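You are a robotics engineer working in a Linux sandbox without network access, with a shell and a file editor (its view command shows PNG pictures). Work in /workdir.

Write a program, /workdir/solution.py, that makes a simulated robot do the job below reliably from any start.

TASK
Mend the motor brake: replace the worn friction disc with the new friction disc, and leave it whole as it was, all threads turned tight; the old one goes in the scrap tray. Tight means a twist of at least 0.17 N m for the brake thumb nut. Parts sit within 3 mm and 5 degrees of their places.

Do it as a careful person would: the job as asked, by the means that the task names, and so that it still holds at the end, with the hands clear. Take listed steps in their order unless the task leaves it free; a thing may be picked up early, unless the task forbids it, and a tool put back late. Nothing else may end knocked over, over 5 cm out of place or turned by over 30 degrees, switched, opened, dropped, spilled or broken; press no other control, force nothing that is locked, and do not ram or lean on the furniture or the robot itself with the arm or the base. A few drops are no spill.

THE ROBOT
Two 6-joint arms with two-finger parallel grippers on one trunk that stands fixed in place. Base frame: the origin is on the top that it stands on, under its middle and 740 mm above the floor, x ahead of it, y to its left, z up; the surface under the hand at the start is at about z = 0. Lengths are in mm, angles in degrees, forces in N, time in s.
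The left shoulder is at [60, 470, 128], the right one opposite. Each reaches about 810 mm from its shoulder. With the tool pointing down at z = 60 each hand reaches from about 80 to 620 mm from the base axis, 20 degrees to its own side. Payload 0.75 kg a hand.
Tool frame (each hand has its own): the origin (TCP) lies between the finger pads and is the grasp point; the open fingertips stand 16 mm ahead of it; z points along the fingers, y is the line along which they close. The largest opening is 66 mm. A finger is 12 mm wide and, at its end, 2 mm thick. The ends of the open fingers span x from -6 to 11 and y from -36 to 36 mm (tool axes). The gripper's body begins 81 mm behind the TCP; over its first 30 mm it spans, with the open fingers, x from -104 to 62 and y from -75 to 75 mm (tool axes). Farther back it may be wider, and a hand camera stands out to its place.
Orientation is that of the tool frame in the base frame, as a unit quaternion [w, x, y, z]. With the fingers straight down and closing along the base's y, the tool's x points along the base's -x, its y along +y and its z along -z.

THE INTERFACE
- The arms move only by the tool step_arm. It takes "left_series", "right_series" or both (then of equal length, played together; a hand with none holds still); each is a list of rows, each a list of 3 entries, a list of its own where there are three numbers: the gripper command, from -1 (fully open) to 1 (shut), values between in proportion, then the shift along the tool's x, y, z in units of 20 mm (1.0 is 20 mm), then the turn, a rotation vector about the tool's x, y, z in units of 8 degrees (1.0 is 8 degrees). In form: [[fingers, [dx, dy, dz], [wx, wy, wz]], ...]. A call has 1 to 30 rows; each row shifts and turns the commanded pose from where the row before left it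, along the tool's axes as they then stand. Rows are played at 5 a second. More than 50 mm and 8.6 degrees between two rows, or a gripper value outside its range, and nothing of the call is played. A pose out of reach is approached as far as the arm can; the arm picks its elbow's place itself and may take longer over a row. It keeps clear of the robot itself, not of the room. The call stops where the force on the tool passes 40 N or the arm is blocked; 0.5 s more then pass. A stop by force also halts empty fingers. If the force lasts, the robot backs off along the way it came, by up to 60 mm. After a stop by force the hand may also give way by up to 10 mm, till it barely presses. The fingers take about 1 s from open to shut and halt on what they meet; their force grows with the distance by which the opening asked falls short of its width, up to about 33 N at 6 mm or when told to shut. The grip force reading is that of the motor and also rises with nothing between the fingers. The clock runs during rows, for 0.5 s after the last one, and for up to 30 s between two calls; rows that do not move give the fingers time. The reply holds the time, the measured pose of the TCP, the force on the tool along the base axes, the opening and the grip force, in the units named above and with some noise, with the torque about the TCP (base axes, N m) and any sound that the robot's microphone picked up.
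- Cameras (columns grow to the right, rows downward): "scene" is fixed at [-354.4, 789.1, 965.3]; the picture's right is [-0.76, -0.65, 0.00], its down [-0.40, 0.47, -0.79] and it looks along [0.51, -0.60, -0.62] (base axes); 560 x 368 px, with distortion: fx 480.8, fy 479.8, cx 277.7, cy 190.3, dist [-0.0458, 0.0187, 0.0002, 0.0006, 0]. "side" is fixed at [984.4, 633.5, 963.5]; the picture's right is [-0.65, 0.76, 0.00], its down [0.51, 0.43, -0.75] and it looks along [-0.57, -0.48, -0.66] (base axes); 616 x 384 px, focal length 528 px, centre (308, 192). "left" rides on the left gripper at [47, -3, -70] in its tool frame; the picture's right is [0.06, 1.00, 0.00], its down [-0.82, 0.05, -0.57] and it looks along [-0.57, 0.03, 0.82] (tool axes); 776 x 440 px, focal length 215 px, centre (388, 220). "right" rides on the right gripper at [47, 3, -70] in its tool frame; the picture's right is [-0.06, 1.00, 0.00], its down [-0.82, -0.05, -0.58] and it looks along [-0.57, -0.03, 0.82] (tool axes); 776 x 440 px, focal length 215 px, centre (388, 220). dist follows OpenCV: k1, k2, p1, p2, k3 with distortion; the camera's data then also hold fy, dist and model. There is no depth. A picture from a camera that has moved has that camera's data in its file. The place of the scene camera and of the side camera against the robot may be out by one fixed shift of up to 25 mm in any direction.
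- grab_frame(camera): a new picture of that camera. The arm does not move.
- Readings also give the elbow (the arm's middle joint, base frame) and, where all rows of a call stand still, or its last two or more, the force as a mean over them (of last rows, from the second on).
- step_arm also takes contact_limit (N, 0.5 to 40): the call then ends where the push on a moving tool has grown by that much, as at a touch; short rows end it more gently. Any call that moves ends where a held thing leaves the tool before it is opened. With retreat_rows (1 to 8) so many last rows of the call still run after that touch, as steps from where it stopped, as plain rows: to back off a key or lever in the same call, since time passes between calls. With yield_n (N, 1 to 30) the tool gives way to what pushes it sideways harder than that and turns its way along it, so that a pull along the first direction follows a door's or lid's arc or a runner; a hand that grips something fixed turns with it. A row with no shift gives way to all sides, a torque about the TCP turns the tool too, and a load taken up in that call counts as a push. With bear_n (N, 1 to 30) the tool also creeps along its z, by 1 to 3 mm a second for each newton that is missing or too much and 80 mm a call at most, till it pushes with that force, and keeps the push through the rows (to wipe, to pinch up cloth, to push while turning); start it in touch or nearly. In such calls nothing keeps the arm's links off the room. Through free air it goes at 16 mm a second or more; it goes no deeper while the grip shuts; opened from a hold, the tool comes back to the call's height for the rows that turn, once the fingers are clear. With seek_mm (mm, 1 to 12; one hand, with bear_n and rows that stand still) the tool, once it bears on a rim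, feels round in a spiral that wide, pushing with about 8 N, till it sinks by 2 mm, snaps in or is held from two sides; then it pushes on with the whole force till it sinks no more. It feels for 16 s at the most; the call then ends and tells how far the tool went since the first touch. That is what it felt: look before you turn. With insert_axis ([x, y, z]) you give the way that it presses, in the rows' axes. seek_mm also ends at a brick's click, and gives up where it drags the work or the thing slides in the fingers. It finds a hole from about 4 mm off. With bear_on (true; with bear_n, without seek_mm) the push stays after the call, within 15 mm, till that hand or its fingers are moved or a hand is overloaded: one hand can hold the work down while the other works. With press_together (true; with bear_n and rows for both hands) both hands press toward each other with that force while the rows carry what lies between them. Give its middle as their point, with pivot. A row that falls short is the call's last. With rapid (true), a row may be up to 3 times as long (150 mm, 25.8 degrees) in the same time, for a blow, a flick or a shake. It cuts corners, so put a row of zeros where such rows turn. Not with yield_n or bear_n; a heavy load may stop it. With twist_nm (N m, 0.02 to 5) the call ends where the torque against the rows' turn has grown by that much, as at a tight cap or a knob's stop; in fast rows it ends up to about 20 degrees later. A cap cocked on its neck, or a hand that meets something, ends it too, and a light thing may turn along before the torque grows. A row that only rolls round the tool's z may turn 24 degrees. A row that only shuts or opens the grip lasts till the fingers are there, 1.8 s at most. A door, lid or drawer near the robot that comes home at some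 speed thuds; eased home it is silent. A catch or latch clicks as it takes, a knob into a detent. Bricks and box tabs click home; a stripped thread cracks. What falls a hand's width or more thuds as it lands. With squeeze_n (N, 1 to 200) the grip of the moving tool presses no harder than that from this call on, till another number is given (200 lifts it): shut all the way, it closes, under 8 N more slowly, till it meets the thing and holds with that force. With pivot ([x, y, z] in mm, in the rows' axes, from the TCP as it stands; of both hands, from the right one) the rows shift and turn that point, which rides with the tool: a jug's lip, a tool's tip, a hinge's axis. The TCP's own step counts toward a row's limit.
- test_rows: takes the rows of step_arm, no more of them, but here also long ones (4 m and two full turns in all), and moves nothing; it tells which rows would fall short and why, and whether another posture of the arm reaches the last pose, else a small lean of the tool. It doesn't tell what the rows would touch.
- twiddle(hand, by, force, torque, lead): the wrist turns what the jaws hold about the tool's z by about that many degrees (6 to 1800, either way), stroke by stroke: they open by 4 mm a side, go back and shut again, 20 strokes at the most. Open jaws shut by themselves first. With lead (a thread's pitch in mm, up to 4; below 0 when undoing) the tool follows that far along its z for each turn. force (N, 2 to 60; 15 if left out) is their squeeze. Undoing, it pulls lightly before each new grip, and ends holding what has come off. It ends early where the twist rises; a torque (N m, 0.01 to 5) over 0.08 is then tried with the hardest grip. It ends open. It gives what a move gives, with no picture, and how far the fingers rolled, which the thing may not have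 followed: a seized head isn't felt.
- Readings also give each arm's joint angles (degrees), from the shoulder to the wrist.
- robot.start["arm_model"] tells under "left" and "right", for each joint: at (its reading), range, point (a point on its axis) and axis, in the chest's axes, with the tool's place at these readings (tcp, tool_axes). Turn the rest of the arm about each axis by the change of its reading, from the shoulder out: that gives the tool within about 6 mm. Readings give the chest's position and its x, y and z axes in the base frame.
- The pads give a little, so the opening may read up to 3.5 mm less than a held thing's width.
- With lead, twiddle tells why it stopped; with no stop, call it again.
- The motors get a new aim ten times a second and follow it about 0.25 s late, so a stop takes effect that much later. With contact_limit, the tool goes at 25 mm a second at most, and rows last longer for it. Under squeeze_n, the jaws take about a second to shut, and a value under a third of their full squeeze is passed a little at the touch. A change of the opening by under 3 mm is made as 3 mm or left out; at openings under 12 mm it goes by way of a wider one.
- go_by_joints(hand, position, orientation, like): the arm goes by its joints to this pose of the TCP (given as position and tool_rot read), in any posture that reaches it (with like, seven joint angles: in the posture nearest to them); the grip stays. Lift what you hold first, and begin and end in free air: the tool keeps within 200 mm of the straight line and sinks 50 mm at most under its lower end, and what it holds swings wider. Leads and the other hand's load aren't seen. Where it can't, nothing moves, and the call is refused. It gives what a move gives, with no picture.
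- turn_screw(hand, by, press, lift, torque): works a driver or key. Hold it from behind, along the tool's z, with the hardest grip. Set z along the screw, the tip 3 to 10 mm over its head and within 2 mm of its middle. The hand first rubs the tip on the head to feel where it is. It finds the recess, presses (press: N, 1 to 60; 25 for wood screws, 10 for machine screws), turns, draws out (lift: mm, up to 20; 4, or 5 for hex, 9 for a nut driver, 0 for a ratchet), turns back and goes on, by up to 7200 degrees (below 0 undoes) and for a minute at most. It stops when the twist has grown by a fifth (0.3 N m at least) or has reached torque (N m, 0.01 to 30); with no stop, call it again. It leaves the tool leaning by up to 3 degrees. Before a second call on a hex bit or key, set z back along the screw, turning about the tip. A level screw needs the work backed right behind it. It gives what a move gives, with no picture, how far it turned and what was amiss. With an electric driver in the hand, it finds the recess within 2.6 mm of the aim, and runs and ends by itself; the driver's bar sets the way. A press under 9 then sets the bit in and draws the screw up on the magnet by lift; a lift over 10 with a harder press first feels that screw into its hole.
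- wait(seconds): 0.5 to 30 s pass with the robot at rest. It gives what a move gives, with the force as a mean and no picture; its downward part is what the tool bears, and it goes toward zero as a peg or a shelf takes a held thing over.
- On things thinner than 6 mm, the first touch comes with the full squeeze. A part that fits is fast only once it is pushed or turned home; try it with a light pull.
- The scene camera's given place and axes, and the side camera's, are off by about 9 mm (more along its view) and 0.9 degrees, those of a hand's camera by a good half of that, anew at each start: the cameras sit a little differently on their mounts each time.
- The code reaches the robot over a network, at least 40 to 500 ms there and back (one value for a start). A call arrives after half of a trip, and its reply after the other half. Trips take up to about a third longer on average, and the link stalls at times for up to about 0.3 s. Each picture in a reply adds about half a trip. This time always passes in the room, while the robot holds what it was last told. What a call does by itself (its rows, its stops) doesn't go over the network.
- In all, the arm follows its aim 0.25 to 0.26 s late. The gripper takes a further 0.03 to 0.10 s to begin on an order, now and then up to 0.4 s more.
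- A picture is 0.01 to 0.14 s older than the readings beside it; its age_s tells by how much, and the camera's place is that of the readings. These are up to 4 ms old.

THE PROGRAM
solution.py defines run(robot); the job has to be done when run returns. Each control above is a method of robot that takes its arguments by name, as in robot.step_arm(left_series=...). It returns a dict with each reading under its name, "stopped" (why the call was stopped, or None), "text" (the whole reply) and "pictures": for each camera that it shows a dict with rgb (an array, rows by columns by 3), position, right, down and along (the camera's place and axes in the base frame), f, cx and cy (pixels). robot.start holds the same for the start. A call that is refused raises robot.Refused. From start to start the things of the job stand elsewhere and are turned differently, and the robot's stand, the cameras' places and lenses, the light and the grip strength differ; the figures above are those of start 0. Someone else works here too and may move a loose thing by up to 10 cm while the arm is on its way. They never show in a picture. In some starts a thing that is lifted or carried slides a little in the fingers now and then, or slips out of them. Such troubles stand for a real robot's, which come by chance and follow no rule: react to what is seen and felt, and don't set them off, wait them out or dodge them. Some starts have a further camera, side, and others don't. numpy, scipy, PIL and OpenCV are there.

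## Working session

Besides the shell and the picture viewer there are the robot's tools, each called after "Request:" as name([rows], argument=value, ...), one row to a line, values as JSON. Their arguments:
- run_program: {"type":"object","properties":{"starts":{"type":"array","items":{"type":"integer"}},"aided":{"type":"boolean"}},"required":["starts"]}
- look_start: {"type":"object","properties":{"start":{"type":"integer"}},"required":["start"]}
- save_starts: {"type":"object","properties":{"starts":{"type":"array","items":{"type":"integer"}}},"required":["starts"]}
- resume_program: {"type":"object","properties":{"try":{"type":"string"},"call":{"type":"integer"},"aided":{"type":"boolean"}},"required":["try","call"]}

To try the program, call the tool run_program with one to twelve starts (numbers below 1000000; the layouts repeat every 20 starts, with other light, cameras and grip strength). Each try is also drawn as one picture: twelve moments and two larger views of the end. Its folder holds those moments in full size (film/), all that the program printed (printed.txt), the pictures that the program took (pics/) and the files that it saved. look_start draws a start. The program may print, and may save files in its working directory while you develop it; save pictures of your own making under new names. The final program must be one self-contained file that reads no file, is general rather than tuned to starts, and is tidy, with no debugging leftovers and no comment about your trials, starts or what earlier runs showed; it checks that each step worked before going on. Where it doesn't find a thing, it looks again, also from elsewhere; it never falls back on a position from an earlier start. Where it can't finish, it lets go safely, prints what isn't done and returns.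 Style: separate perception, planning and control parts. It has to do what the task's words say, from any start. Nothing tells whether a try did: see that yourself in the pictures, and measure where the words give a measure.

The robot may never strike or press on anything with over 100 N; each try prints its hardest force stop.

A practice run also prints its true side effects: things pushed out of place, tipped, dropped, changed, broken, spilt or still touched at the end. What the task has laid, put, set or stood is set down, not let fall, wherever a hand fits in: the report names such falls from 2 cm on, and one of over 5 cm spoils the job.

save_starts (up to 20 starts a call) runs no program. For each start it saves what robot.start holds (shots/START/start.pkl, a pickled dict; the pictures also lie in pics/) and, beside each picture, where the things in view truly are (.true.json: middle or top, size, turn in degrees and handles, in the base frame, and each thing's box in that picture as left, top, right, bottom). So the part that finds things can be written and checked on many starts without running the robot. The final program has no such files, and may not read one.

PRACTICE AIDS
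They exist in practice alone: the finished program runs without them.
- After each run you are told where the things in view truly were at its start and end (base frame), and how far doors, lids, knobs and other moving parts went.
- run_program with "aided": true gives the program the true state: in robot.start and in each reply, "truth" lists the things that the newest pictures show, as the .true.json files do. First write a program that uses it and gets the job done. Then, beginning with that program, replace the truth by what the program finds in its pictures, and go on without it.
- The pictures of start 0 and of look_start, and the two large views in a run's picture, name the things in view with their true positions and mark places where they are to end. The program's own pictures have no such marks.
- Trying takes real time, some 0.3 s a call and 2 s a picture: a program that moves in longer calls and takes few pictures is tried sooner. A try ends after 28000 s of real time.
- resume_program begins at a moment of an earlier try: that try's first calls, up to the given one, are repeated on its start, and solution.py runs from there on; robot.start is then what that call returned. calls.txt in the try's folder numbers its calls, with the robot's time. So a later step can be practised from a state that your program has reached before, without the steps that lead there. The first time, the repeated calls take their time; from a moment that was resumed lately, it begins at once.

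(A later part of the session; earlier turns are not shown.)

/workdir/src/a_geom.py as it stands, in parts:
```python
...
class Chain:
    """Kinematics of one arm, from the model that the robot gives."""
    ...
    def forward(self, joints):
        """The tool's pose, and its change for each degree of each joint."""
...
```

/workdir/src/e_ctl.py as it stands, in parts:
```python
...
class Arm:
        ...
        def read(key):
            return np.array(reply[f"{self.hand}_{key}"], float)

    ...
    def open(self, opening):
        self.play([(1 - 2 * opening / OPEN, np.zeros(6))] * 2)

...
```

```bash
cd /workdir; grep -v " pic " runs/009_start0/notes.txt | grep -v "      " | awk '/MARK bare/{f=1} f{print}' | sed 's/ off .*//' | cut -c1-130
```

```text
249|511 MARK bare
251|514 find new disc 0.93 [ 10.93 -15.17   0.15   0.07  -0.04 -44.19]
253|517 find new disc 0.97 [ 0.   -0.27 -0.54  0.13 -0.01 -1.66]
256|522 grip new disc 50.50
259|529 held new disc 0.99 [ 0.07  0.06 -0.49  0.07  0.36  0.1 ]
259|529 look left 0.96 [-0.21 -0.09 -0.29  0.03  0.   -0.03]
261|532 held new disc 0.97 [ 0.07  0.02 -0.09 -0.02  0.2   0.09]
261|532 look left 0.92 [ 1.06  0.59  0.28  0.04 -0.17  0.07]
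262|534 stop 146 [-0.82 -0.39 -5.03  0.57  0.28  0.43] [ 1.3 -0.5 -1.2]
264|537 held new disc 0.79 [ 0.05  0.01 -0.01 -0.17  0.06 -0.36]
264|537 look left 0.80 [-0.57 -0.78 -0.03 -0.04  0.15 -0.04]
265|539 stop 72 [ 0.25 -0.43 -1.03  0.06 -0.24 -0.21] [ 1.5 -2.9 -2. ]
266|541 depth 8 [-0.19 -0.11  5.57  0.27  0.24  0.74] [ 1.2 -2.1  4.9] None
267|542 depth 2 [ 0.6   0.14  2.63  0.34 -0.29 -0.3 ] [  8.4 -18.6   0.7] None
268|544 depth -3 [ 0.43 -0.17  0.32 -0.21  0.06  0.53] [-2.4  4.2  8.7] None
269|545 depth -8 [ 0.3  -0.27  0.07 -0.25 -0.61  0.2 ] [ 0.2 -0.6 17.1] None
270|545 held new disc 0.79 [ 0.07 -0.04 -0.22  0.55  0.84  0.1 ]
270|545 look left 0.81 [-0.24  0.15 -0.03  0.08  0.07  0.  ]
270|545 seated [ 0.15 -0.3   0.23  0.68  0.01  0.1 ]
275|552 look left 0.84 [ 0.09 -0.01  0.12 -0.01 -0.02 -0.02]
277|559 MARK disc
279|564 find armature 0.81 [-0.28 -0.51 -1.14  0.03  0.01  0.21]
281|566 find armature 0.81 [ 0.84 -0.21  1.13  0.18 -0.56 -0.06]
284|571 grip armature 57.50
287|578 held armature 0.72 [-0.48  0.02 -0.2   0.7   0.41 -0.49]
287|578 look right 0.95 [ 0.14  0.28  0.31  0.12 -0.04 -0.11]
289|580 held armature 0.76 [-0.04 -0.08  0.09  0.09 -0.15  0.23]
289|580 look right 0.96 [-0.1  -0.35 -0.08 -0.06 -0.01  0.08]
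290|582 stop 146 [ 0.61  0.31 -5.4  -0.67  0.11 -0.11] [2.2 4.8 0.4]
292|584 held armature 0.75 [ 0.02 -0.01 -0.01 -0.13 -0.16  0.08]
292|584 look right 0.91 [-0.13  0.01  0.05  0.02  0.    0.03]
293|586 stop 118 [ 0.5   0.23 -3.89 -0.2   0.1  -0.19] [ 4.7  7.1 -0.2]
295|588 held armature 0.61 [ 0.72 -0.03 -0.83 -0.26  0.7   0.12]
295|588 look right 0.78 [-0.13  0.25  0.3   0.05  0.    0.06]
296|591 stop 80 [-0.61 -0.06 -0.22  0.06  0.07  0.  ] [ 2.9  6.8 -0.6]
297|592 depth 8 [-0.14 -0.58  2.31 -0.52  0.19 -0.06] [-1.2 -3.2  1.3] None
298|594 depth 2 [-0.34 -0.36  2.24 -0.04 -0.07  0.26] [ 8.9 15.7 -1.6] None
299|595 depth -3 [ 0.08 -0.11  0.75  0.   -0.04 -0.31] [ 2.1  0.8 13.5] None
300|597 depth -8 [ 0.2   0.03  0.69  0.32 -0.05 -0.19] [ 3.4  3.1 20.7] None
301|597 held armature 0.47 [-0.61 -0.23  0.37  0.88 -0.88  0.27]
301|597 look right 0.77 [-0.56  0.01 -0.34 -0.03  0.08  0.05]
301|597 seated [-0.33  0.06  0.35  0.28  0.03 -0.13]
306|602 look right 0.78 [ 0.27 -0.05  0.01  0.04 -0.01 -0.01]
308|609 MARK armature
310|612 find magnet 0.99 [ 0.55  0.19 -0.34 -0.05 -0.22 -0.13]
312|614 find magnet 0.92 [-0.09 -0.21  0.64 -0.04  0.06  0.11]
316|621 grip magnet 57.60
319|629 held magnet 0.98 [-0.2   0.15 -0.35  0.06  0.2  -0.1 ]
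319|629 look left 0.95 [ 0.13 -0.32 -0.07 -0.09 -0.01  0.  ]
321|631 held magnet 0.98 [-0.    0.01 -0.01  0.   -0.   -0.02]
321|631 look left 0.94 [ 0.09  0.3   0.07  0.04 -0.01  0.01]
322|633 stop 146 [  0.    -1.73 -11.89   1.07   0.24   0.14] [  9.3 -19.    1.6]
324|635 held magnet 0.97 [ 0.   -0.01  0.01  0.01  0.    0.01]
324|635 look left 0.95 [ 0.2   0.09  0.03  0.   -0.04 -0.02]
325|637 stop 118 [-1.13 -0.87  0.83  0.02  0.01 -0.07] [ 3.1 -6.2 -1.6]
326|639 depth 36 [ 0.1  -0.42 36.6   0.07 -0.17 -0.31] [  9.5 -22.1   0.5] None
327|640 depth 30 [-0.27  0.35 30.24 -0.03  0.09  0.56] [  9.  -16.4  -2.6] None
328|642 depth 20 [ 0.51  0.33 13.22  0.98 -0.16 -0.27] [-1.4  1.1 -0.3] None
329|644 depth 10 [ 0.35 -0.11  8.54  0.08  0.17  0.53] [ 12.1 -21.4  -1.6] None
330|646 depth 2 [ 0.37  0.39  1.66  0.29 -0.59 -0.28] [ 10.  -20.1  -1.9] None
331|647 depth -3 [-0.11  0.15  0.32 -0.04  0.09 -0.2 ] [-0.3  3.6 10.4] None
332|649 depth -8 [-0.05 -0.31  0.18 -0.01 -0.46  0.4 ] [ 2.9 -7.  18.7] None
333|649 held magnet 0.75 [ 0.19 -0.1  -0.16  0.29  0.41  0.18]
333|649 look left 0.81 [-0.46 -0.1  -0.49  0.01  0.04 -0.05]
333|649 seated [-0.45 -0.42 -0.16  0.41 -0.13  0.17]
338|655 look left 0.83 [ 0.34  0.03  0.36 -0.05  0.04  0.02]
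338|655 MARK magnet
340|660 find thumb nut 0.92 [ 1.12  1.24  2.17 -0.02 -0.03 -0.  ]
342|662 find thumb nut 1.00 [ 0.02 -0.28 -1.94  0.02 -0.02 -0.  ]
346|668 grip thumb nut 22.40
349|676 held thumb nut 1.00 [-0.16  0.08  1.03 -0.02  0.4  -0.  ]
349|676 look left 0.87 [ 0.36  0.15  0.3  -0.01 -0.06  0.18]
351|680 held thumb nut 0.97 [ 0.23  0.04 -0.4  -0.06  0.16 -0.  ]
351|680 look left 0.85 [-0.51  0.05 -0.13  0.03  0.03 -0.06]
352|682 stop 118 [ 0.86  0.25 -2.63  0.54  0.12  0.09] [ 3.2 -5.9  2.1]
353|683 depth 10 [ 0.68  0.45 13.34 -0.11 -0.03 -0.21] [  6.3 -11.    7.4] None
354|685 depth 5 [-0.1   0.21  7.15 -0.05  0.34  0.53] [ 2.8 -1.2 15.7] None
355|686 depth 0 [-0.2   0.21  7.12 -0.16 -0.29 -0.31] [-1.  -0.5 19.6] None
356|688 depth -4 [-0.21  0.31  6.89 -0.71 -0.48  0.55] [ 0.7 -1.2 22.6] None
357|688 held thumb nut 0.84 [-0.4  -0.05  1.98 -0.01  0.81 -0.01]
357|688 look left 0.82 [ 0.11 -0.2   0.02 -0.04 -0.02 -0.03]
357|688 seated [-0.19 -0.63  4.94  0.06 -0.5   0.51]
362|695 look left 0.84 [ 0.07  0.16  0.19 -0.02  0.01 -0.02]
362|695 MARK nut on
364|697 look left 0.85 [ 0.12  0.08  0.02 -0.02  0.01  0.01]
366|699 look left 0.86 [-0.08  0.22 -0.14  0.02  0.03  0.01]
372|712 stroke 0.06 -0.38 23.10 [-0.2   0.38  3.75] [-1.7  2.8  0.1]
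374|718 stroke 0.07 -0.06 23.50 [0.11 0.46 3.64] [-3.   4.9 -0.4]
376|724 stroke 0.07 -0.25 23.10 [-0.31  0.37  3.83] [ 2.9 -2.   1.2]
379|732 stroke 0.08 -0.15 23.10 [-0.43  0.24  4.45] [-0.2 -2.5  0.5]
381|738 stroke 0.06 -0.16 23.50 [-1.1  -0.37  4.27] [ 2.3 -3.5  1.9]
383|744 stroke 0.08 0.05 23.10 [-0.62  0.17  4.46] [ 0.8 -2.4  1. ]
386|752 stroke 0.07 -0.01 23.10 [-0.61 -0.04  4.64] [  4.9 -10.7   9.4]
388|758 stroke 0.03 -0.18 23.30 [-0.59  0.06  4.54] [-2.8  3.2  0.5]
390|763 stroke 0.07 -0.29 23.10 [-0.08  0.55  3.85] [ 3.3 -5.9  3.6]
395|774 stroke 0.05 -0.02 23.10 [-0.6  -0.01  3.26] [ 3.8 -7.8  5.7]
397|781 stroke 0.07 -0.04 23.10 [-0.67  0.22  2.96] [ 0.1 -2.1 -0.1]
399|786 stroke 0.03 -0.01 23.30 [-0.87 -0.06  2.57] [-3.7  5.1  0.4]
402|794 stroke 0.04 -0.28 23.10 [-0.42  0.35  2.64] [-1.2  2.6  0.5]
404|800 stroke 0.01 -0.08 23.10 [-0.5   0.15  2.44] [-3.2  5.5  1.1]
406|806 stroke 0.03 -0.41 23.30 [-0.39  0.44  2.46] [-3.3  5.9  0.6]
409|814 stroke 0.08 -0.27 23.10 [0.09 0.36 1.95] [-0.6  1.2 -0.1]
411|820 stroke 0.05 -0.17 23.10 [0.39 0.67 1.97] [ 3.9 -6.7  2.5]
413|826 stroke 0.04 -0.07 23.50 [0.21 0.46 1.55] [-0.8  1.  -0.4]
418|837 stroke 0.06 -0.34 23.00 [-0.27  0.31 -1.24] [-1.   2.5 -0.2]
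420|842 stroke 0.06 -0.21 23.10 [-0.07  0.43 -1.34] [ 3.3 -5.9  2.4]
422|849 stroke 0.09 -0.23 23.50 [ 0.3   0.66 -1.02] [ 3.6 -4.9  0.3]
427|860 stroke 0.08 -0.01 23.30 [-1.49 -0.66 -0.02] [-0.8  0.   0.2]
429|866 stroke 0.07 -0.64 23.30 [-1.17 -0.16  0.05] [-1.7  2.6  1.4]
431|872 stroke 0.09 -0.52 23.10 [-1.    0.04  0.45] [0.9 0.7 0.5]
435|880 MARK nut
437|884 find thumb nut 0.95 [-0.14  1.47 -1.58 -0.04 -0.03 -0.  ]
439|887 find thumb nut 0.89 [ 0.7   0.08 -0.33 -0.04 -0.02 -0.  ]
442|892 grip thumb nut 22.40
445|899 held thumb nut 1.00 [ 1.29 -0.01 -1.69 -0.12 -0.09 -0.  ]
445|899 look right 0.85 [ 0.68 -0.29 -0.19 -0.12 -0.17 -0.09]
447|903 held thumb nut 0.97 [ 0.55  0.04 -0.89 -0.   -0.05  0.  ]
447|903 look right 0.75 [-0.32  0.08 -0.01  0.02  0.06  0.03]
448|904 stop 118 [ 0.44  0.33 -2.74 -0.24  0.   -0.03] [3.3 3.3 1.6]
449|906 depth 10 [-0.14 -0.12 12.04  0.38 -0.21  0.14] [ 7.8 11.   9.1] None
450|908 depth 5 [ 0.19 -0.33 11.33  0.49 -0.27 -0.4 ] [ 1.2  3.  16.6] None
451|910 depth 0 [-0.14 -0.47  6.54  0.47 -0.31 -0.25] [ 2.1  3.5 20.2] None
452|911 depth -4 [-0.02 -0.44  6.44  0.61 -0.45 -0.02] [-4.2 -6.4 17.1] None
453|911 held thumb nut 0.97 [ 0.78 -0.06 -0.2   0.03  0.18 -0.  ]
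453|911 look right 0.76 [-0.34  0.23  0.22  0.04  0.02  0.04]
453|911 seated [-0.31 -0.94  6.86  0.47 -0.46  0.01]
458|918 look right 0.76 [ 0.44 -0.2   0.35  0.02  0.   -0.04]
458|918 MARK nut on
460|920 look right 0.80 [ 0.68 -0.52 -0.01 -0.06 -0.04 -0.09]
462|922 look right 0.79 [-0.38  0.36  0.14  0.07  0.07  0.04]
465|931 stroke 0.02 0.25 23.30 [ 0.4  -0.62  3.75] [0.4 1.6 0.2]
467|937 stroke 0.06 0.46 23.10 [ 0.   -0.9   3.83] [-2.1 -4.4 -1.1]
469|942 stroke 0.07 -0.01 23.50 [-0.04 -0.9   3.53] [-2.5 -4.7 -1. ]
475|954 stroke 0.04 0.46 23.00 [ 0.48 -0.72  3.36] [-1.9 -3.8  0. ]
477|960 stroke 0.06 0.18 23.00 [ 0.57 -0.64  3.46] [-1.  -2.3  0. ]
479|965 stroke 0.02 0.33 23.60 [ 0.5  -0.52  3.67] [ 0.3 -0.1 -0.5]
482|972 stroke 0.04 0.23 23.30 [ 0.41 -0.52  2.66] [-0.6 -4.5  0.3]
484|978 stroke 0.08 0.23 23.10 [ 0.71 -0.41  2.97] [3.4 5.4 1.4]
486|983 stroke 0.03 0.35 23.10 [ 0.18 -0.84  2.85] [0.2 1.5 0.6]
489|990 stroke 0.06 0.26 23.30 [ 0.29 -0.55  1.98] [ 2.5  2.6 -0.3]
491|996 stroke 0.07 0.39 23.10 [ 0.28 -0.42  2.08] [ 1.4  0.6 -0.3]
493|1002 stroke 0.01 0.15 23.10 [ 0.83 -0.31  2.26] [3.1 6.2 0.8]
496|1009 stroke 0.04 0.09 23.50 [ 0.8  -0.53  1.35] [-1.  -4.9  0. ]
498|1015 stroke 0.05 0.19 23.00 [ 0.69 -0.38  2.15] [2.9 4.7 2.5]
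500|1020 stroke 0.11 0.29 23.00 [ 0.49 -0.59  2.04] [ 1.  -0.7  0.2]
503|1027 stroke 0.06 0.12 23.60 [ 0.6  -0.25  1.07] [ 1.5  2.7 -0.1]
505|1033 stroke 0.09 0.20 23.10 [ 1.02 -0.12  0.97] [2.3 1.5 0.2]
507|1038 stroke 0.09 0.11 23.10 [ 0.49 -0.2   1.05] [-3.6 -8.8 -0.5]
510|1046 stroke 0.04 0.39 23.10 [ 0.72 -0.4  -0.23] [-0.3 -2.6  0.7]
512|1051 stroke 0.05 0.28 23.50 [ 0.54 -0.48 -0.53] [ 0.9 -0.5  0.5]
514|1057 stroke 0.12 0.81 23.10 [ 0.71 -0.59 -0.43] [-0.4 -1.9 -0.5]
517|1064 stroke 0.06 0.13 23.10 [ 0.93 -0.19 -0.02] [2.7 2.5 1. ]
519|1070 stroke 0.04 0.33 23.10 [ 0.39 -0.5   0.55] [-1.2 -2.1  0.4]
521|1076 stroke 0.08 0.41 23.10 [ 0.6  -0.22  0.55] [-0.6 -1.8 -0.1]
525|1088 MARK nut
527|1092 find fan 0.91 [ 2.33  1.   -0.03 -0.32 -0.11  0.  ]
529|1094 find fan 0.88 [-0.06 -0.23  0.11 -0.29 -0.16 -0.  ]
534|1102 grip fan 25.00
537|1110 held fan 0.92 [-0.07  0.03 -0.3   0.01 -0.57 -0.  ]
537|1110 look left 0.96 [-0.13 -0.18 -0.24 -0.02  0.04 -0.01]
539|1112 held fan 0.92 [-0.01 -0.02 -0.03 -0.05  0.01 -0.01]
539|1112 look left 0.94 [-0.03  0.16  0.18  0.01  0.01  0.  ]
540|1114 stop 144 [-0.21 -1.24 -6.36  0.6   0.31 -0.16] [-5.1  8.3 -6.5]
541|1115 depth 14 [ 0.27 -0.86 13.87 -0.1   0.04  0.3 ] [  9.2 -18.1   8.4] None
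542|1117 depth 8 [ 0.    0.17 12.2  -0.64 -0.31  0.08] [  6.5 -13.8   5.8] None
543|1118 depth 2 [ 0.21  0.24  1.34  0.05 -0.06 -0.23] [-1.3  3.  10. ] None
544|1120 depth -3 [ 0.13  0.31  1.29 -0.38 -0.06  0.24] [  9.8 -16.    9.5] None
545|1122 depth -8 [ 0.11  0.43  1.19 -0.55 -0.36  0.19] [ 2.3 -3.8 21.8] None
546|1124 depth -13 [-0.01  0.54  1.01 -1.01 -0.61 -0.05] [ 1.7 -2.9 25.4] None
547|1126 depth -18 [ 0.09  0.61  0.97 -1.48 -0.52  0.22] [ 0.9  0.  28.2] None
548|1129 TEXT heard: snap
548|1129 depth -23 [-0.11  0.47 -1.54 -1.91 -0.89 -0.06] [ 1.6 -3.7 31.2] None
549|1129 held fan 1.00 [ 1.13 -0.2  -1.96  1.12  1.35  0.01]
549|1129 look left 0.89 [ 0.13 -0.3  -0.21 -0.05 -0.03 -0.04]
549|1129 seated [ 0.32  0.65  0.18 -0.61  0.21 -0.09]
554|1137 look left 0.91 [-0.49 -0.17 -0.42  0.13 -0.01 -0.04]
556|1143 MARK fan
```

```bash
cd /workdir; cat > an1.py <<'E'
import pickle,sys,glob
exec(open('src/a_geom.py').read())
np.set_printoptions(precision=2,suppress=True,linewidth=220)
D=pickle.load(open(sys.argv[1]+'/dev.pkl','rb'));lo,hi=int(sys.argv[2]),int(sys.argv[3])
for m in D['mov']:
    if lo<=m['call']<=hi:
        A=m['aims'];pre=A[-2] if len(A)>1 else A[-1]
        print(m['call'],m['hand'][0],str(m['held'])[:4],len(A),'dq',m['q']-m['q0'],'aim-q',pre-m['q'],'eased',A[-1]-m['q'],'F',m['F'])
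E
python3 an1.py runs/009_start0 249 332
```

```text
249 r None 11 dq [ -1.75 -17.65  -6.94  -0.02  25.76  41.59] aim-q [ 0.06 -0.36 -0.59  0.03  0.33  0.68] eased [ 0.15  0.59 -0.23 -0.24  0.12  0.28] F [-4.7 -3.5 -7.9]
250 l None 12 dq [  6.96  26.03  12.93  -0.3  -38.92 -24.21] aim-q [ 0.2   0.84  0.4  -0.64 -0.22 -0.28] eased [ 0.01  0.33  0.01 -0.08 -0.03  0.5 ] F [-1.1 -1.2 -0.1]
252 l None 6 dq [-0.13  8.36  0.7   0.48 -8.6  16.28] aim-q [ 0.21  0.74  0.44  0.03 -0.35  1.06] eased [ 0.26  0.08  0.03 -0.5  -0.13  0.26] F [-3.4  3.2 -0.2]
255 l None 6 dq [ 0.03  1.81  1.46 -0.51 -3.62 -2.01] aim-q [ 0.25  0.97  0.3  -0.53 -0.2  -0.18] eased [ 0.25  0.3  -0.11 -0.05  0.07  0.52] F [ 0.6 -0.2 -0.7]
257 l new  7 dq [-0.02 -2.42 -1.82 -0.    4.72  0.02] aim-q [ 0.24 -0.9  -0.43 -0.04  0.06  0.49] eased [ 0.24 -0.14 -0.05 -0.04 -0.17  0.49] F [-2.1  1.5 -3.8]
258 l new  24 dq [ 14.98  28.82 -72.91   0.03  43.47 -59.22] aim-q [ 0.16 -0.55  0.37  0.48 -0.41 -0.49] eased [ 0.1   0.3  -0.01  0.05 -0.24  0.18] F [-8.7 20.9 -9.4]
260 l new  6 dq [-0.1  -0.03  4.7   0.31 -4.08 -0.59] aim-q [ 0.09 -1.65  0.79  0.39 -0.61 -0.03] eased [ 0.09 -0.89  0.4  -0.1  -0.38  0.74] F [-1.3  0.6 -2.4]
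262 l new  4 dq [-0.   -0.85  2.31  0.36 -1.81  0.97] aim-q [ 0.06 -1.88  0.64  0.35 -0.62  0.6 ] eased [ 0.08 -0.76  0.1  -0.15 -0.29 -0.1 ] F [ 1.3 -0.5 -1.2]
263 l new  14 dq [ -0.01  -0.01  12.92  -0.37 -13.09  -0.35] aim-q [ 0.03  0.52  0.46  0.22 -0.49 -0.52] eased [ 0.07 -0.79 -0.07  0.22 -0.14  0.08] F [ 2.7 -4.   0. ]
265 l new  4 dq [-0.13 -0.14  0.74  0.18 -1.12 -0.84] aim-q [ 0.   -1.83  0.52  0.58 -0.35 -0.26] eased [ 0.06 -0.6   0.05  0.07 -0.04  0.38] F [ 1.5 -2.9 -2. ]
266 l new  4 dq [-0.09  0.49  0.56  0.32 -0.65  0.81] aim-q [ 0.06  0.36  0.74  0.35 -0.63  0.2 ] eased [ 0.06  0.36  0.74  0.35 -0.63  0.2 ] F [ 1.2 -2.1  4.9]
267 l new  4 dq [ 0.1   0.    0.56 -0.5  -0.74 -0.87] aim-q [-0.04 -1.92  0.92 -0.25 -0.87 -0.19] eased [-0.04 -1.92  0.92 -0.25 -0.87 -0.19] F [  8.4 -18.6   0.7]
268 l new  4 dq [-0.18 -0.14  0.71  0.56 -0.91  0.55] aim-q [ 0.14  0.95  0.8   0.29 -0.77  0.51] eased [ 0.14  0.95  0.8   0.29 -0.77  0.51] F [-2.4  4.2  8.7]
269 l new  5 dq [ 0.24 -0.25  0.5  -0.59 -0.58  0.01] aim-q [ 0.06  1.43  0.87 -0.22 -0.99 -0.75] eased [ 0.06  1.43  0.87 -0.22 -0.99 -0.75] F [ 0.2 -0.6 17.1]
271 l new  1 dq [ 0.06  0.   -0.29 -0.2   0.42  0.02] aim-q [ 0.07 -0.51  0.34  0.08 -0.59  0.28] eased [ 0.07 -0.51  0.34  0.08 -0.59  0.28] F [-0.7  1.6 -0.5]
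273 l None 6 dq [-0.02 -0.6  -2.76 -0.12  3.54 -0.01] aim-q [ 0.07 -1.88 -0.26  0.18 -0.11  0.09] eased [ 0.07 -0.62  0.21  0.18 -0.39  0.09] F [ 3.  -4.4  1.4]
276 l None 7 dq [ -0.     0.62 -17.16   0.13  16.33   0.04] aim-q [ 0.07  0.86 -0.62  0.07  0.38 -0.43] eased [ 0.07 -0.42 -0.21  0.07  0.17  0.2 ] F [  6.9 -14.6   6.8]
277 l None 19 dq [-21.31 -63.    57.44   0.38   5.6   69.19] aim-q [ 0.47 -0.39  0.37  0.21  0.18  0.99] eased [ 0.55  0.91 -0.16 -0.35 -0.17  0.34] F [-3.7  1.9 -1.1]
278 r None 20 dq [ 32.87  31.98   9.33  -0.71 -40.48 -41.62] aim-q [-0.06  0.55  0.37  0.16 -0.17 -0.42] eased [-0.08 -0.17 -0.1   0.41  0.16  0.02] F [0.  2.3 0.5]
280 r None 6 dq [ 0.05  5.04  4.52  0.01 -9.63  0.21] aim-q [-0.13  0.61  0.43  0.64 -0.31 -0.94] eased [-0.15  0.   -0.01  0.5  -0.07 -0.44] F [ 0.1 -3.4 -0.9]
283 r None 5 dq [-0.12  1.76  0.81  0.11 -2.64 -0.39] aim-q [-0.19  0.63  0.62  0.75 -0.51 -0.86] eased [-0.18  0.04  0.16  0.51 -0.25 -0.24] F [-0.2  0.2  0.1]
285 r arma 7 dq [ 0.03 -1.95 -1.82  0.08  4.7   0.17] aim-q [-0.14 -1.48 -0.28  0.42  0.   -0.32] eased [-0.14 -0.89  0.24  0.42 -0.33 -0.32] F [-1.1 -2.6 -5.7]
286 r arma 20 dq [-11.34  26.63 -74.69   0.19  46.28 -27.59] aim-q [-0.24 -1.05  1.73  0.37 -1.07 -0.41] eased [-0.2  -0.13  1.27  0.04 -0.81  0.26] F [-1.  -1.1  1.5]
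288 r arma 7 dq [-0.55 -0.14  5.77  0.94 -4.17  0.71] aim-q [-0.14 -1.86  1.48  0.19 -0.91  0.36] eased [-0.06 -0.99  0.62 -0.12 -0.43 -0.21] F [-0.6 -4.4 -3.5]
290 r arma 4 dq [ 0.09 -0.04  0.99 -0.42 -0.87 -0.31] aim-q [-0.06 -2.13  1.7   0.04 -1.07 -0.62] eased [-0.14 -1.11  0.8   0.29 -0.59 -0.11] F [2.2 4.8 0.4]
291 r arma 6 dq [-0.02 -0.27  5.54  0.5  -4.78 -0.38] aim-q [-0.12 -2.68  1.5   0.04 -1.03 -0.33] eased [-0.12 -1.52  0.51 -0.17 -0.49  0.21] F [-4.5 -7.6 -6.8]
293 r arma 5 dq [ 0.02 -0.58  1.05 -0.51 -1.28  0.37] aim-q [-0.   -2.71  1.38 -0.08 -0.76  0.38] eased [-0.07 -1.21  0.44  0.07 -0.21 -0.12] F [ 4.7  7.1 -0.2]
294 r arma 8 dq [ 0.03 -0.3   5.92 -0.06 -5.67 -0.28] aim-q [-0.1  -2.26  0.99  0.14 -0.8  -0.37] eased [-0.1  -0.68  0.08  0.14 -0.34  0.1 ] F [-3.9 -8.1 -4.2]
296 r arma 6 dq [ 0.02 -0.21  1.75  0.23 -2.44  0.01] aim-q [-0.12 -2.32  0.93  0.13 -0.67  0.08] eased [-0.12 -0.8   0.19 -0.02 -0.23  0.08] F [ 2.9  6.8 -0.6]
297 r arma 4 dq [-0.01  0.77  0.65 -0.16 -0.84  0.07] aim-q [-0.11  0.11  0.82 -0.02 -0.58  0.02] eased [-0.11  0.11  0.82 -0.02 -0.58  0.02] F [-1.2 -3.2  1.3]
298 r arma 3 dq [ 0.03 -0.44  0.79 -0.01 -0.9  -0.29] aim-q [-0.14 -2.26  0.83  0.26 -0.68 -0.22] eased [-0.14 -2.26  0.83  0.26 -0.68 -0.22] F [ 8.9 15.7 -1.6]
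299 r arma 4 dq [-0.04  0.13  0.06  0.04 -0.22  0.53] aim-q [-0.1   0.8   1.4   0.22 -1.28  0.14] eased [-0.1   0.8   1.4   0.22 -1.28  0.14] F [ 2.1  0.8 13.5]
300 r arma 5 dq [-0.06 -0.19  0.36  0.14 -0.45 -0.21] aim-q [-0.04  1.2   1.66  0.08 -1.64 -0.55] eased [-0.04  1.2   1.66  0.08 -1.64 -0.55] F [ 3.4  3.1 20.7]
302 r arma 1 dq [ 0.03 -0.    0.01  0.    0.09 -0.01] aim-q [-0.13 -0.87  0.32  0.05 -0.41  0.04] eased [-0.13 -0.87  0.32  0.05 -0.41  0.04] F [-1.3 -2.7 -3. ]
304 r None 6 dq [-0.   -0.87 -3.32 -0.01  3.66 -0.  ] aim-q [-0.13 -2.12  0.21  0.03 -0.21  0.04] eased [-0.13 -0.62  0.88  0.03 -0.6   0.04] F [3.8 6.1 2.3]
307 r None 6 dq [ -0.01   1.4  -16.18  -0.06  15.02   0.3 ] aim-q [-0.13  0.23  0.67  0.12 -0.59  0.32] eased [-0.13 -1.22  1.14  0.12 -0.88 -0.13] F [2.1 4.  1.4]
308 r None 18 dq [-20.92 -63.81  58.54  -0.21   4.7   69.21] aim-q [ 0.01 -0.43  0.46 -0.38  0.15  0.23] eased [ 0.08  0.94  0.21 -0.25  0.02 -0.18] F [ 0.6 -0.7  2.5]
309 l None 12 dq [-11.57  17.11  25.68  -0.26 -41.71 -42.89] aim-q [ 0.23  0.73  0.58 -0.67 -0.44  0.18] eased [ 0.16 -0.07  0.11 -0.17 -0.11  0.84] F [ 1.4 -1.  -2.1]
311 l None 5 dq [-0.3   4.91  4.41  0.4  -9.17  0.01] aim-q [ 0.36  0.8   0.7  -0.57 -0.69  1.28] eased [ 0.33  0.02  0.17 -0.57 -0.36  0.81] F [-1.3  1.9 -1.2]
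314 l None 7 dq [-0.07  3.69  2.54  0.28 -6.15  0.27] aim-q [ 0.43  0.68  0.32 -1.37 -0.22  1.3 ] eased [ 0.48 -0.13 -0.27 -0.86  0.19  0.76] F [-2.9  1.5 -4.1]
315 l None 4 dq [ 0.26 -0.37 -0.32 -0.62  0.26  0.4 ] aim-q [ 0.27 -0.56 -0.54 -1.03  0.34  0.98] eased [ 0.27  0.2  -0.07 -0.38  0.07  0.4 ] F [-0.2  0.4 -0.1]
317 l magn 7 dq [-0.01 -2.92 -2.02  0.08  5.48 -0.11] aim-q [ 0.39 -1.23 -0.52 -0.77  0.23  0.71] eased [ 0.39 -0.52 -0.04 -0.77 -0.07  0.71] F [ 1.6 -1.4 -6.1]
318 l magn 27 dq [ 33.16  42.38 -93.85  -0.54  50.84 -26.2 ] aim-q [ 0.08 -0.61  0.17 -0.48 -0.3  -0.11] eased [ 0.09  0.28 -0.3   0.18 -0.01  0.43] F [-1.5  3.3 -2.1]
320 l magn 6 dq [-0.01 -0.11  5.26  0.46 -4.02 -0.09] aim-q [ 0.1  -1.79  0.42  0.39 -0.45 -0.25] eased [ 0.02 -1.06  0.04 -0.17 -0.18  0.34] F [-3.4  5.9 -7.9]
322 l magn 5 dq [-0.   -0.09  1.97 -0.2  -1.83  0.1 ] aim-q [ 0.04 -2.73  0.3   0.64 -0.15 -0.43] eased [-0.01 -1.63 -0.14  0.07  0.17  0.19] F [  9.3 -19.    1.6]
323 l magn 5 dq [-0.04 -1.9   5.69  0.01 -4.53 -0.18] aim-q [ 0.   -2.46  0.14  0.73 -0.26 -0.41] eased [-0.   -0.92 -0.29  0.11 -0.03  0.27] F [-3.5  6.2 -8.3]
325 l magn 5 dq [ 0.02 -0.07  0.75  0.29 -0.96 -0.03] aim-q [-0.06 -2.54  0.56  0.58 -0.53 -0.4 ] eased [-0.04 -0.98  0.2  -0.1  -0.28  0.31] F [ 3.1 -6.2 -1.6]
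326 l magn 5 dq [-0.07 -0.06  1.3  -0.18 -1.27 -0.32] aim-q [-0.05 -2.59  0.77  0.08 -0.63 -0.12] eased [-0.05 -2.59  0.77  0.08 -0.63 -0.12] F [  9.5 -22.1   0.5]
327 l magn 5 dq [-0.11 -0.24  1.65  0.27 -1.38  0.75] aim-q [ 0.06 -2.36  0.3   0.48 -0.42  0.57] eased [ 0.06 -2.36  0.3   0.48 -0.42  0.57] F [  9.  -16.4  -2.6]
328 l magn 6 dq [ 0.18  0.96  1.55 -0.68 -1.72 -0.63] aim-q [-0.13 -0.1   0.59 -0.19 -0.57 -0.26] eased [-0.13 -0.1   0.59 -0.19 -0.57 -0.26] F [-1.4  1.1 -0.3]
329 l magn 4 dq [-0.23 -0.46  1.72  0.7  -1.91  0.52] aim-q [ 0.1  -2.7   0.56  0.46 -0.48  0.65] eased [ 0.1  -2.7   0.56  0.46 -0.48  0.65] F [ 12.1 -21.4  -1.6]
330 l magn 5 dq [ 0.26 -0.12  1.52 -0.77 -1.56 -0.49] aim-q [-0.05 -2.42  0.3  -0.12 -0.33 -0.32] eased [-0.05 -2.42  0.3  -0.12 -0.33 -0.32] F [ 10.  -20.1  -1.9]
331 l magn 4 dq [-0.23  0.05  0.17  0.76 -0.2  -0.22] aim-q [ 0.07  0.83  0.87  0.47 -0.99 -0.1 ] eased [ 0.07  0.83  0.87  0.47 -0.99 -0.1 ] F [-0.3  3.6 10.4]
332 l magn 5 dq [ 0.21 -0.09  0.18 -0.52 -0.32  0.86] aim-q [-0.15  1.06  1.41 -0.36 -1.53  0.47] eased [-0.15  1.06  1.41 -0.36 -1.53  0.47] F [ 2.9 -7.  18.7]
```

```bash
cd /workdir; cat > an2.py <<'E'
import pickle,sys,glob
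exec(open('src/a_geom.py').read())
np.set_printoptions(precision=2,suppress=True,linewidth=220)
D=pickle.load(open(sys.argv[1]+'/dev.pkl','rb'));lo,hi=int(sys.argv[2]),int(sys.argv[3])
S={'arm_model':D['model'],'chest position':D['chest']}
for h in('left','right'):
    C=Chain(S,h);X=[];Y=[]
    for m in D['mov']:
        if m['hand']!=h:continue
        T,J=C.forward(m['q']);tau=(J[:3].T*180/np.pi/1000)@m['F']+J[3:].T@m['T'];e=m['aims'][-1]-m['q'];X.append(e);Y.append(tau)
        if lo<=m['call']<=hi:print(m['call'],h[0],str(m['held'])[:4],T[:3,3].round(),'e',e,'tau',tau)
    X=np.array(X);Y=np.array(Y)
    for j in range(6):
        k=np.polyfit(X[:,j],Y[:,j],1);print(h,j,k,np.std(Y[:,j]-np.polyval(k,X[:,j])),np.std(Y[:,j]))
E
python3 an2.py runs/009_start0 276 332
```

```text
276 l None [299.   0. 180.] e [ 0.07 -0.42 -0.21  0.07  0.17  0.2 ] tau [ 0.28 -2.39 -4.07  0.08 -2.87 -0.05]
277 l None [222. 328. 304.] e [ 0.55  0.91 -0.16 -0.35 -0.17  0.34] tau [ 0.2  -0.18  1.09  0.27  1.09  0.01]
309 l None [302. 332.  95.] e [ 0.16 -0.07  0.11 -0.17 -0.11  0.84] tau [ 0.07  0.34 -0.21 -0.03 -0.53 -0.01]
311 l None [301. 332.  51.] e [ 0.33  0.02  0.17 -0.57 -0.36  0.81] tau [-0.28  0.45  1.03 -0.1   0.37 -0.  ]
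314 l None [300. 332.  23.] e [ 0.48 -0.13 -0.27 -0.86  0.19  0.76] tau [ 0.05  1.14  1.87  0.01  0.3  -0.01]
315 l None [301. 331.  26.] e [ 0.27  0.2  -0.07 -0.38  0.07  0.4 ] tau [-0.03  0.22  0.32 -0.09  0.23 -0.04]
317 l magn [301. 331.  49.] e [ 0.39 -0.52 -0.04 -0.77 -0.07  0.71] tau [ 0.08  1.38  0.48  0.08 -0.59  0.04]
318 l magn [298.   1. 195.] e [ 0.09  0.28 -0.3   0.18 -0.01  0.43] tau [-0.05  1.    1.21 -0.11  0.86 -0.03]
320 l magn [297.  -0. 169.] e [ 0.02 -1.06  0.04 -0.17 -0.18  0.34] tau [ 0.21  3.55  3.    0.16  0.98 -0.  ]
322 l magn [298.  -1. 160.] e [-0.01 -1.63 -0.14  0.07  0.17  0.19] tau [ 0.18  0.2  -3.54  0.07 -3.83 -0.05]
323 l magn [297.   1. 148.] e [-0.   -0.92 -0.29  0.11 -0.03  0.27] tau [ 0.2   4.02  3.56  0.16  1.19 -0.03]
325 l magn [297.  -0. 144.] e [-0.04 -0.98  0.2  -0.1  -0.28  0.31] tau [ 0.03  1.26 -0.51  0.05 -1.08 -0.03]
326 l magn [298.   0. 138.] e [-0.05 -2.59  0.77  0.08 -0.63 -0.12] tau [ 0.79  0.29 -4.47  0.23 -4.48  0.01]
327 l magn [298.   1. 132.] e [ 0.06 -2.36  0.3   0.48 -0.42  0.57] tau [-0.31  1.73 -2.67 -0.25 -3.43 -0.01]
328 l magn [298.   1. 115.] e [-0.13 -0.1   0.59 -0.19 -0.57 -0.26] tau [0.32 0.34 0.6  0.24 0.49 0.06]
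329 l magn [298.   1. 110.] e [ 0.1  -2.7   0.56  0.46 -0.48  0.65] tau [-0.49  0.7  -4.62 -0.4  -4.6  -0.09]
330 l magn [298.   1. 103.] e [-0.05 -2.42  0.3  -0.12 -0.33 -0.32] tau [ 0.04  0.75 -4.23  0.04 -4.17  0.05]
331 l magn [298.   1. 102.] e [ 0.07  0.83  0.87  0.47 -0.99 -0.1 ] tau [-0.76 -5.21 -2.14 -0.47  0.87  0.05]
332 l magn [298.   1. 102.] e [-0.15  1.06  1.41 -0.36 -1.53  0.47] tau [ 0.42 -9.39 -6.63  0.32 -0.83 -0.14]
left 0 [-0.06  0.  ] 0.30061975882827596 0.3008481493078651
left 1 [-2.52 -0.96] 2.472695703242964 3.339556117828891
left 2 [-4.27  0.42] 2.144535991358505 2.8650964585597523
left 3 [-0.2 -0. ] 0.14776889256163137 0.15995258065707355
left 4 [ 0.12 -0.04] 1.529051798501821 1.5298648092079163
left 5 [-0.02  0.01] 0.041833657209392826 0.04254883671492304
278 r None [ 158. -124.   79.] e [-0.08 -0.17 -0.1   0.41  0.16  0.02] tau [ 0.3  -0.23 -0.82  0.   -0.39 -0.08]
280 r None [ 156. -125.   27.] e [-0.15  0.   -0.01  0.5  -0.07 -0.44] tau [-0.37  0.62  1.42 -0.07  0.62  0.01]
283 r None [ 157. -125.   13.] e [-0.18  0.04  0.16  0.51 -0.25 -0.24] tau [ 0.07 -0.   -0.03  0.08  0.02  0.02]
285 r arma [ 157. -125.   33.] e [-0.14 -0.89  0.24  0.42 -0.33 -0.32] tau [0.12 2.   2.08 0.17 0.2  0.02]
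286 r arma [297.   0. 186.] e [-0.2  -0.13  1.27  0.04 -0.81  0.26] tau [ 0.24 -0.53  0.1   0.01  0.63 -0.04]
288 r arma [298.  -1. 158.] e [-0.06 -0.99  0.62 -0.12 -0.43 -0.21] tau [-0.81  1.66  1.66 -0.22  0.76  0.04]
290 r arma [299.  -1. 153.] e [-0.14 -1.11  0.8   0.29 -0.59 -0.11] tau [ 0.11  0.18 -0.75 -0.04 -0.79  0.01]
291 r arma [297.  -2. 127.] e [-0.12 -1.52  0.51 -0.17 -0.49  0.21] tau [ 0.34  3.28  3.41  0.18  1.38 -0.03]
293 r arma [299.  -2. 126.] e [-0.07 -1.21  0.44  0.07 -0.21 -0.12] tau [-0.51  0.13 -1.59 -0.25 -1.64  0.01]
294 r arma [298.  -4.  98.] e [-0.1  -0.68  0.08  0.14 -0.34  0.1 ] tau [-0.1   2.56  3.38 -0.06  1.86 -0.01]
296 r arma [298.  -2.  91.] e [-0.12 -0.8   0.19 -0.02 -0.23  0.08] tau [ 0.25  0.26 -1.36  0.05 -1.26  0.  ]
297 r arma [298.  -3.  81.] e [-0.11  0.11  0.82 -0.02 -0.58  0.02] tau [-0.25 -0.26  0.71  0.02  0.94  0.04]
298 r arma [298.  -2.  80.] e [-0.14 -2.26  0.83  0.26 -0.68 -0.22] tau [-0.44  0.18 -3.78 -0.28 -3.41  0.01]
299 r arma [298.  -2.  79.] e [-0.1   0.8   1.4   0.22 -1.28  0.14] tau [-0.69 -6.73 -3.91 -0.14  0.16 -0.12]
300 r arma [298.  -2.  79.] e [-0.04  1.2   1.66  0.08 -1.64 -0.55] tau [ -0.94 -10.55  -6.6   -0.23  -0.26   0.07]
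302 r arma [298.  -2.  79.] e [-0.13 -0.87  0.32  0.05 -0.41  0.04] tau [-0.03  1.86  1.76 -0.    0.73 -0.  ]
304 r None [299.  -0. 104.] e [-0.13 -0.62  0.88  0.03 -0.6   0.04] tau [-0.33 -1.07 -1.99 -0.05 -1.11 -0.01]
307 r None [300.   0. 176.] e [-0.13 -1.22  1.14  0.12 -0.88 -0.13] tau [-0.07 -0.44 -1.   -0.04 -0.81  0.04]
308 r None [ 223. -328.  302.] e [ 0.08  0.94  0.21 -0.25  0.02 -0.18] tau [-0.23 -0.5  -0.67 -0.18  0.06  0.03]
right 0 [ 0.51 -0.05] 0.30445336250228805 0.3088898224689148
right 1 [-1.93 -0.71] 1.9953680653541588 2.457866674616342
right 2 [-2.7   0.86] 2.2125926609359174 2.4707279345410798
right 3 [-0.21  0.01] 0.13322814214322484 0.14091577162090446
right 4 [-0.17 -0.01] 1.2697696642006855 1.2709217311408618
right 5 [-0.07  0.  ] 0.030803563343301588 0.03414082775864239
```

```bash
cd /workdir; cat > an2.py <<'E'
import pickle,sys,glob
exec(open('src/a_geom.py').read())
np.set_printoptions(precision=2,suppress=True,linewidth=220)
D=pickle.load(open(sys.argv[1]+'/dev.pkl','rb'));lo,hi=int(sys.argv[2]),int(sys.argv[3])
S={'arm_model':D['model'],'chest position':D['chest']}
for h in('left','right'):
    C=Chain(S,h);X=[];Y=[];N=[]
    for m in D['mov']:
        if m['hand']!=h:continue
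        T,J=C.forward(m['q']);W=T[:3,3]-200*T[:3,2];Jw=J[:3]*180/np.pi/1000+np.cross(J[3:].T,(W-T[:3,3])/1000).T
        tau=Jw.T@m['F']+J[3:].T@m['T']*np.array([0,0,0,1,1,1]);e=m['aims'][-1]-m['q'];X.append(e);Y.append(tau);N.append(m['call'])
        if lo<=m['call']<=hi:print(m['call'],h[0],str(m['held'])[:4],T[:3,3].round(),'e',e,'tau',tau,'T',m['T'])
    X=np.array(X);Y=np.array(Y)
    for j in range(6):
        k=np.polyfit(X[:,j],Y[:,j],1);print(h,j,k,np.std(Y[:,j]-np.polyval(k,X[:,j])),np.std(Y[:,j]))
E
python3 an2.py runs/009_start0 276 332
```

```text
276 l None [299.   0. 180.] e [ 0.07 -0.42 -0.21  0.07  0.17  0.2 ] tau [ 0.15  0.48 -1.2   0.05  0.36 -0.05] T [ 0.3   0.2  -0.04]
277 l None [222. 328. 304.] e [ 0.55  0.91 -0.16 -0.35 -0.17  0.34] tau [ 0.23 -1.27  0.    0.06  0.29  0.01] T [0.14 0.26 0.02]
309 l None [302. 332.  95.] e [ 0.16 -0.07  0.11 -0.17 -0.11  0.84] tau [ 0.04  0.88  0.32 -0.07 -0.18 -0.01] T [-0.04 -0.19 -0.02]
311 l None [301. 332.  51.] e [ 0.33  0.02  0.17 -0.57 -0.36  0.81] tau [-0.27  0.08  0.66  0.06 -0.04 -0.  ] T [-0.08  0.    0.  ]
314 l None [300. 332.  23.] e [ 0.48 -0.13 -0.27 -0.86  0.19  0.76] tau [ 0.05  0.84  1.56 -0.02 -0.34 -0.01] T [-0.15 -0.3  -0.01]
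315 l None [301. 331.  26.] e [ 0.27  0.2  -0.07 -0.38  0.07  0.4 ] tau [-0.07 -0.01  0.1  -0.06  0.15 -0.04] T [ 0.11  0.11 -0.04]
317 l magn [301. 331.  49.] e [ 0.39 -0.52 -0.04 -0.77 -0.07  0.71] tau [ 0.11  1.97  1.07  0.01 -0.15  0.04] T [-0.06 -0.14  0.04]
318 l magn [298.   1. 195.] e [ 0.09  0.28 -0.3   0.18 -0.01  0.43] tau [-0.06  0.14  0.35 -0.09  0.14 -0.03] T [ 0.17 -0.03 -0.03]
320 l magn [297.  -0. 169.] e [ 0.02 -1.06  0.04 -0.17 -0.18  0.34] tau [ 0.23  2.57  2.03  0.04 -0.34 -0.  ] T [-0.32 -0.11 -0.01]
322 l magn [298.  -1. 160.] e [-0.01 -1.63 -0.14  0.07  0.17  0.19] tau [ 0.04  4.04  0.3   0.05  0.39 -0.05] T [ 0.32  0.21 -0.04]
323 l magn [297.   1. 148.] e [-0.   -0.92 -0.29  0.11 -0.03  0.27] tau [ 0.21  2.83  2.37  0.05 -0.21 -0.03] T [-0.2  -0.05 -0.03]
325 l magn [297.  -0. 144.] e [-0.04 -0.98  0.2  -0.1  -0.28  0.31] tau [-0.02  2.34  0.57  0.05  0.31 -0.03] T [ 0.25  0.18 -0.02]
326 l magn [298.   0. 138.] e [-0.05 -2.59  0.77  0.08 -0.63 -0.12] tau [ 0.69  4.77  0.01 -0.04  0.32  0.  ] T [0.3  0.11 0.01]
327 l magn [298.   1. 132.] e [ 0.06 -2.36  0.3   0.48 -0.42  0.57] tau [-0.39  5.17  0.77 -0.11  0.31 -0.01] T [ 0.32  0.04 -0.01]
328 l magn [298.   1. 115.] e [-0.13 -0.1   0.59 -0.19 -0.57 -0.26] tau [ 0.41 -0.14  0.11  0.09  0.17  0.06] T [0.11 0.15 0.07]
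329 l magn [298.   1. 110.] e [ 0.1  -2.7   0.56  0.46 -0.48  0.65] tau [-0.67  5.31 -0.02 -0.15  0.31 -0.09] T [ 0.34  0.01 -0.09]
330 l magn [298.   1. 103.] e [-0.05 -2.42  0.3  -0.12 -0.33 -0.32] tau [-0.04  4.93 -0.05  0.06  0.32  0.05] T [0.26 0.19 0.06]
331 l magn [298.   1. 102.] e [ 0.07  0.83  0.87  0.47 -0.99 -0.1 ] tau [-0.71 -6.07 -3.01 -0.17  0.17  0.05] T [ 0.23 -0.08  0.05]
332 l magn [298.   1. 102.] e [-0.15  1.06  1.41 -0.36 -1.53  0.47] tau [ 0.26 -8.55 -5.8   0.32  0.66 -0.14] T [ 0.44  0.59 -0.12]
left 0 [-0.03 -0.  ] 0.3011133171769503 0.30116309118430673
left 1 [-3.28 -1.05] 1.72600894393436 3.391003384732129
left 2 [-3.6   0.35] 1.4046190670369005 2.1317575891562623
left 3 [-0.08 -0.  ] 0.08008675096867729 0.0838752506957592
left 4 [-0.38 -0.02] 0.2382564137067907 0.2844304526400715
left 5 [-0.02  0.01] 0.041943428363218065 0.042659151054962374
278 r None [ 158. -124.   79.] e [-0.08 -0.17 -0.1   0.41  0.16  0.02] tau [ 0.21  0.15 -0.44 -0.09  0.06 -0.08] T [-0.07 -0.04  0.08]
280 r None [ 156. -125.   27.] e [-0.15  0.   -0.01  0.5  -0.07 -0.44] tau [-0.34  0.01  0.81  0.06 -0.04  0.01] T [ 0.05  0.06 -0.01]
283 r None [ 157. -125.   13.] e [-0.18  0.04  0.16  0.51 -0.25 -0.24] tau [ 0.09 -0.02 -0.05  0.04  0.05  0.02] T [-0.04  0.05 -0.02]
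285 r arma [ 157. -125.   33.] e [-0.14 -0.89  0.24  0.42 -0.33 -0.32] tau [ 0.15  1.8   1.88  0.05 -0.31  0.02] T [ 0.31 -0.02 -0.01]
286 r arma [297.   0. 186.] e [-0.2  -0.13  1.27  0.04 -0.81  0.26] tau [ 0.22 -1.16 -0.53 -0.06  0.34 -0.04] T [-0.34  0.09  0.03]
288 r arma [298.  -1. 158.] e [-0.06 -0.99  0.62 -0.12 -0.43 -0.21] tau [-0.76  0.9   0.9   0.04 -0.05  0.04] T [ 0.07  0.02 -0.04]
290 r arma [299.  -1. 153.] e [-0.14 -1.11  0.8   0.29 -0.59 -0.11] tau [ 0.09  0.97  0.04 -0.08  0.27  0.01] T [-0.27  0.05 -0.01]
291 r arma [297.  -2. 127.] e [-0.12 -1.52  0.51 -0.17 -0.49  0.21] tau [ 0.35  1.89  2.02  0.02 -0.31 -0.03] T [ 0.28 -0.12  0.04]
293 r arma [299.  -2. 126.] e [-0.07 -1.21  0.44  0.07 -0.21 -0.12] tau [-0.56  1.78  0.06 -0.04  0.05  0.01] T [-0.06 -0.02 -0.01]
294 r arma [298.  -4.  98.] e [-0.1  -0.68  0.08  0.14 -0.34  0.1 ] tau [-0.05  0.7   1.52 -0.07  0.09 -0.01] T [-0.11 -0.02  0.01]
296 r arma [298.  -2.  91.] e [-0.12 -0.8   0.19 -0.02 -0.23  0.08] tau [ 0.22  1.52 -0.1  -0.03  0.22  0.  ] T [-0.21  0.07 -0.01]
297 r arma [298.  -3.  81.] e [-0.11  0.11  0.82 -0.02 -0.58  0.02] tau [-0.18 -1.21 -0.23  0.09  0.26  0.04] T [-0.19  0.19 -0.05]
298 r arma [298.  -2.  80.] e [-0.14 -2.26  0.83  0.26 -0.68 -0.22] tau [-0.54  3.59 -0.37 -0.07  0.2   0.  ] T [-0.21  0.02 -0.01]
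299 r arma [298.  -2.  79.] e [-0.1   0.8   1.4   0.22 -1.28  0.14] tau [-0.81 -6.89 -4.07  0.24  0.44 -0.12] T [-0.28  0.43  0.1 ]
300 r arma [298.  -2.  79.] e [-0.04  1.2   1.66  0.08 -1.64 -0.55] tau [ -0.88 -10.28  -6.33   0.2    0.54   0.07] T [-0.39  0.41 -0.09]
302 r arma [298.  -2.  79.] e [-0.13 -0.87  0.32  0.05 -0.41  0.04] tau [-0.02  1.13  1.03 -0.01  0.14 -0.  ] T [-0.13  0.05  0.  ]
304 r None [299.  -0. 104.] e [-0.13 -0.62  0.88  0.03 -0.6   0.04] tau [-0.36  0.05 -0.88  0.1   0.32 -0.01] T [-0.24  0.23  0.  ]
307 r None [300.   0. 176.] e [-0.13 -1.22  1.14  0.12 -0.88 -0.13] tau [-0.05  0.38 -0.19 -0.02  0.09  0.04] T [-0.08  0.03 -0.04]
308 r None [ 223. -328.  302.] e [ 0.08  0.94  0.21 -0.25  0.02 -0.18] tau [-0.2  -0.55 -0.73  0.01  0.05  0.03] T [-0.02  0.05 -0.03]
right 0 [ 0.51 -0.05] 0.30119086670957224 0.3056001389521954
right 1 [-2.53 -0.9 ] 1.5276438583244716 2.426492176414752
right 2 [-2.12  0.56] 1.474122265470464 1.7079641274224322
right 3 [-0.09  0.02] 0.07928169745689574 0.08182975964284388
right 4 [-0.27 -0.08] 0.23582410719613858 0.25114678477279984
right 5 [-0.07  0.  ] 0.03083347187047576 0.0341219710477291
```

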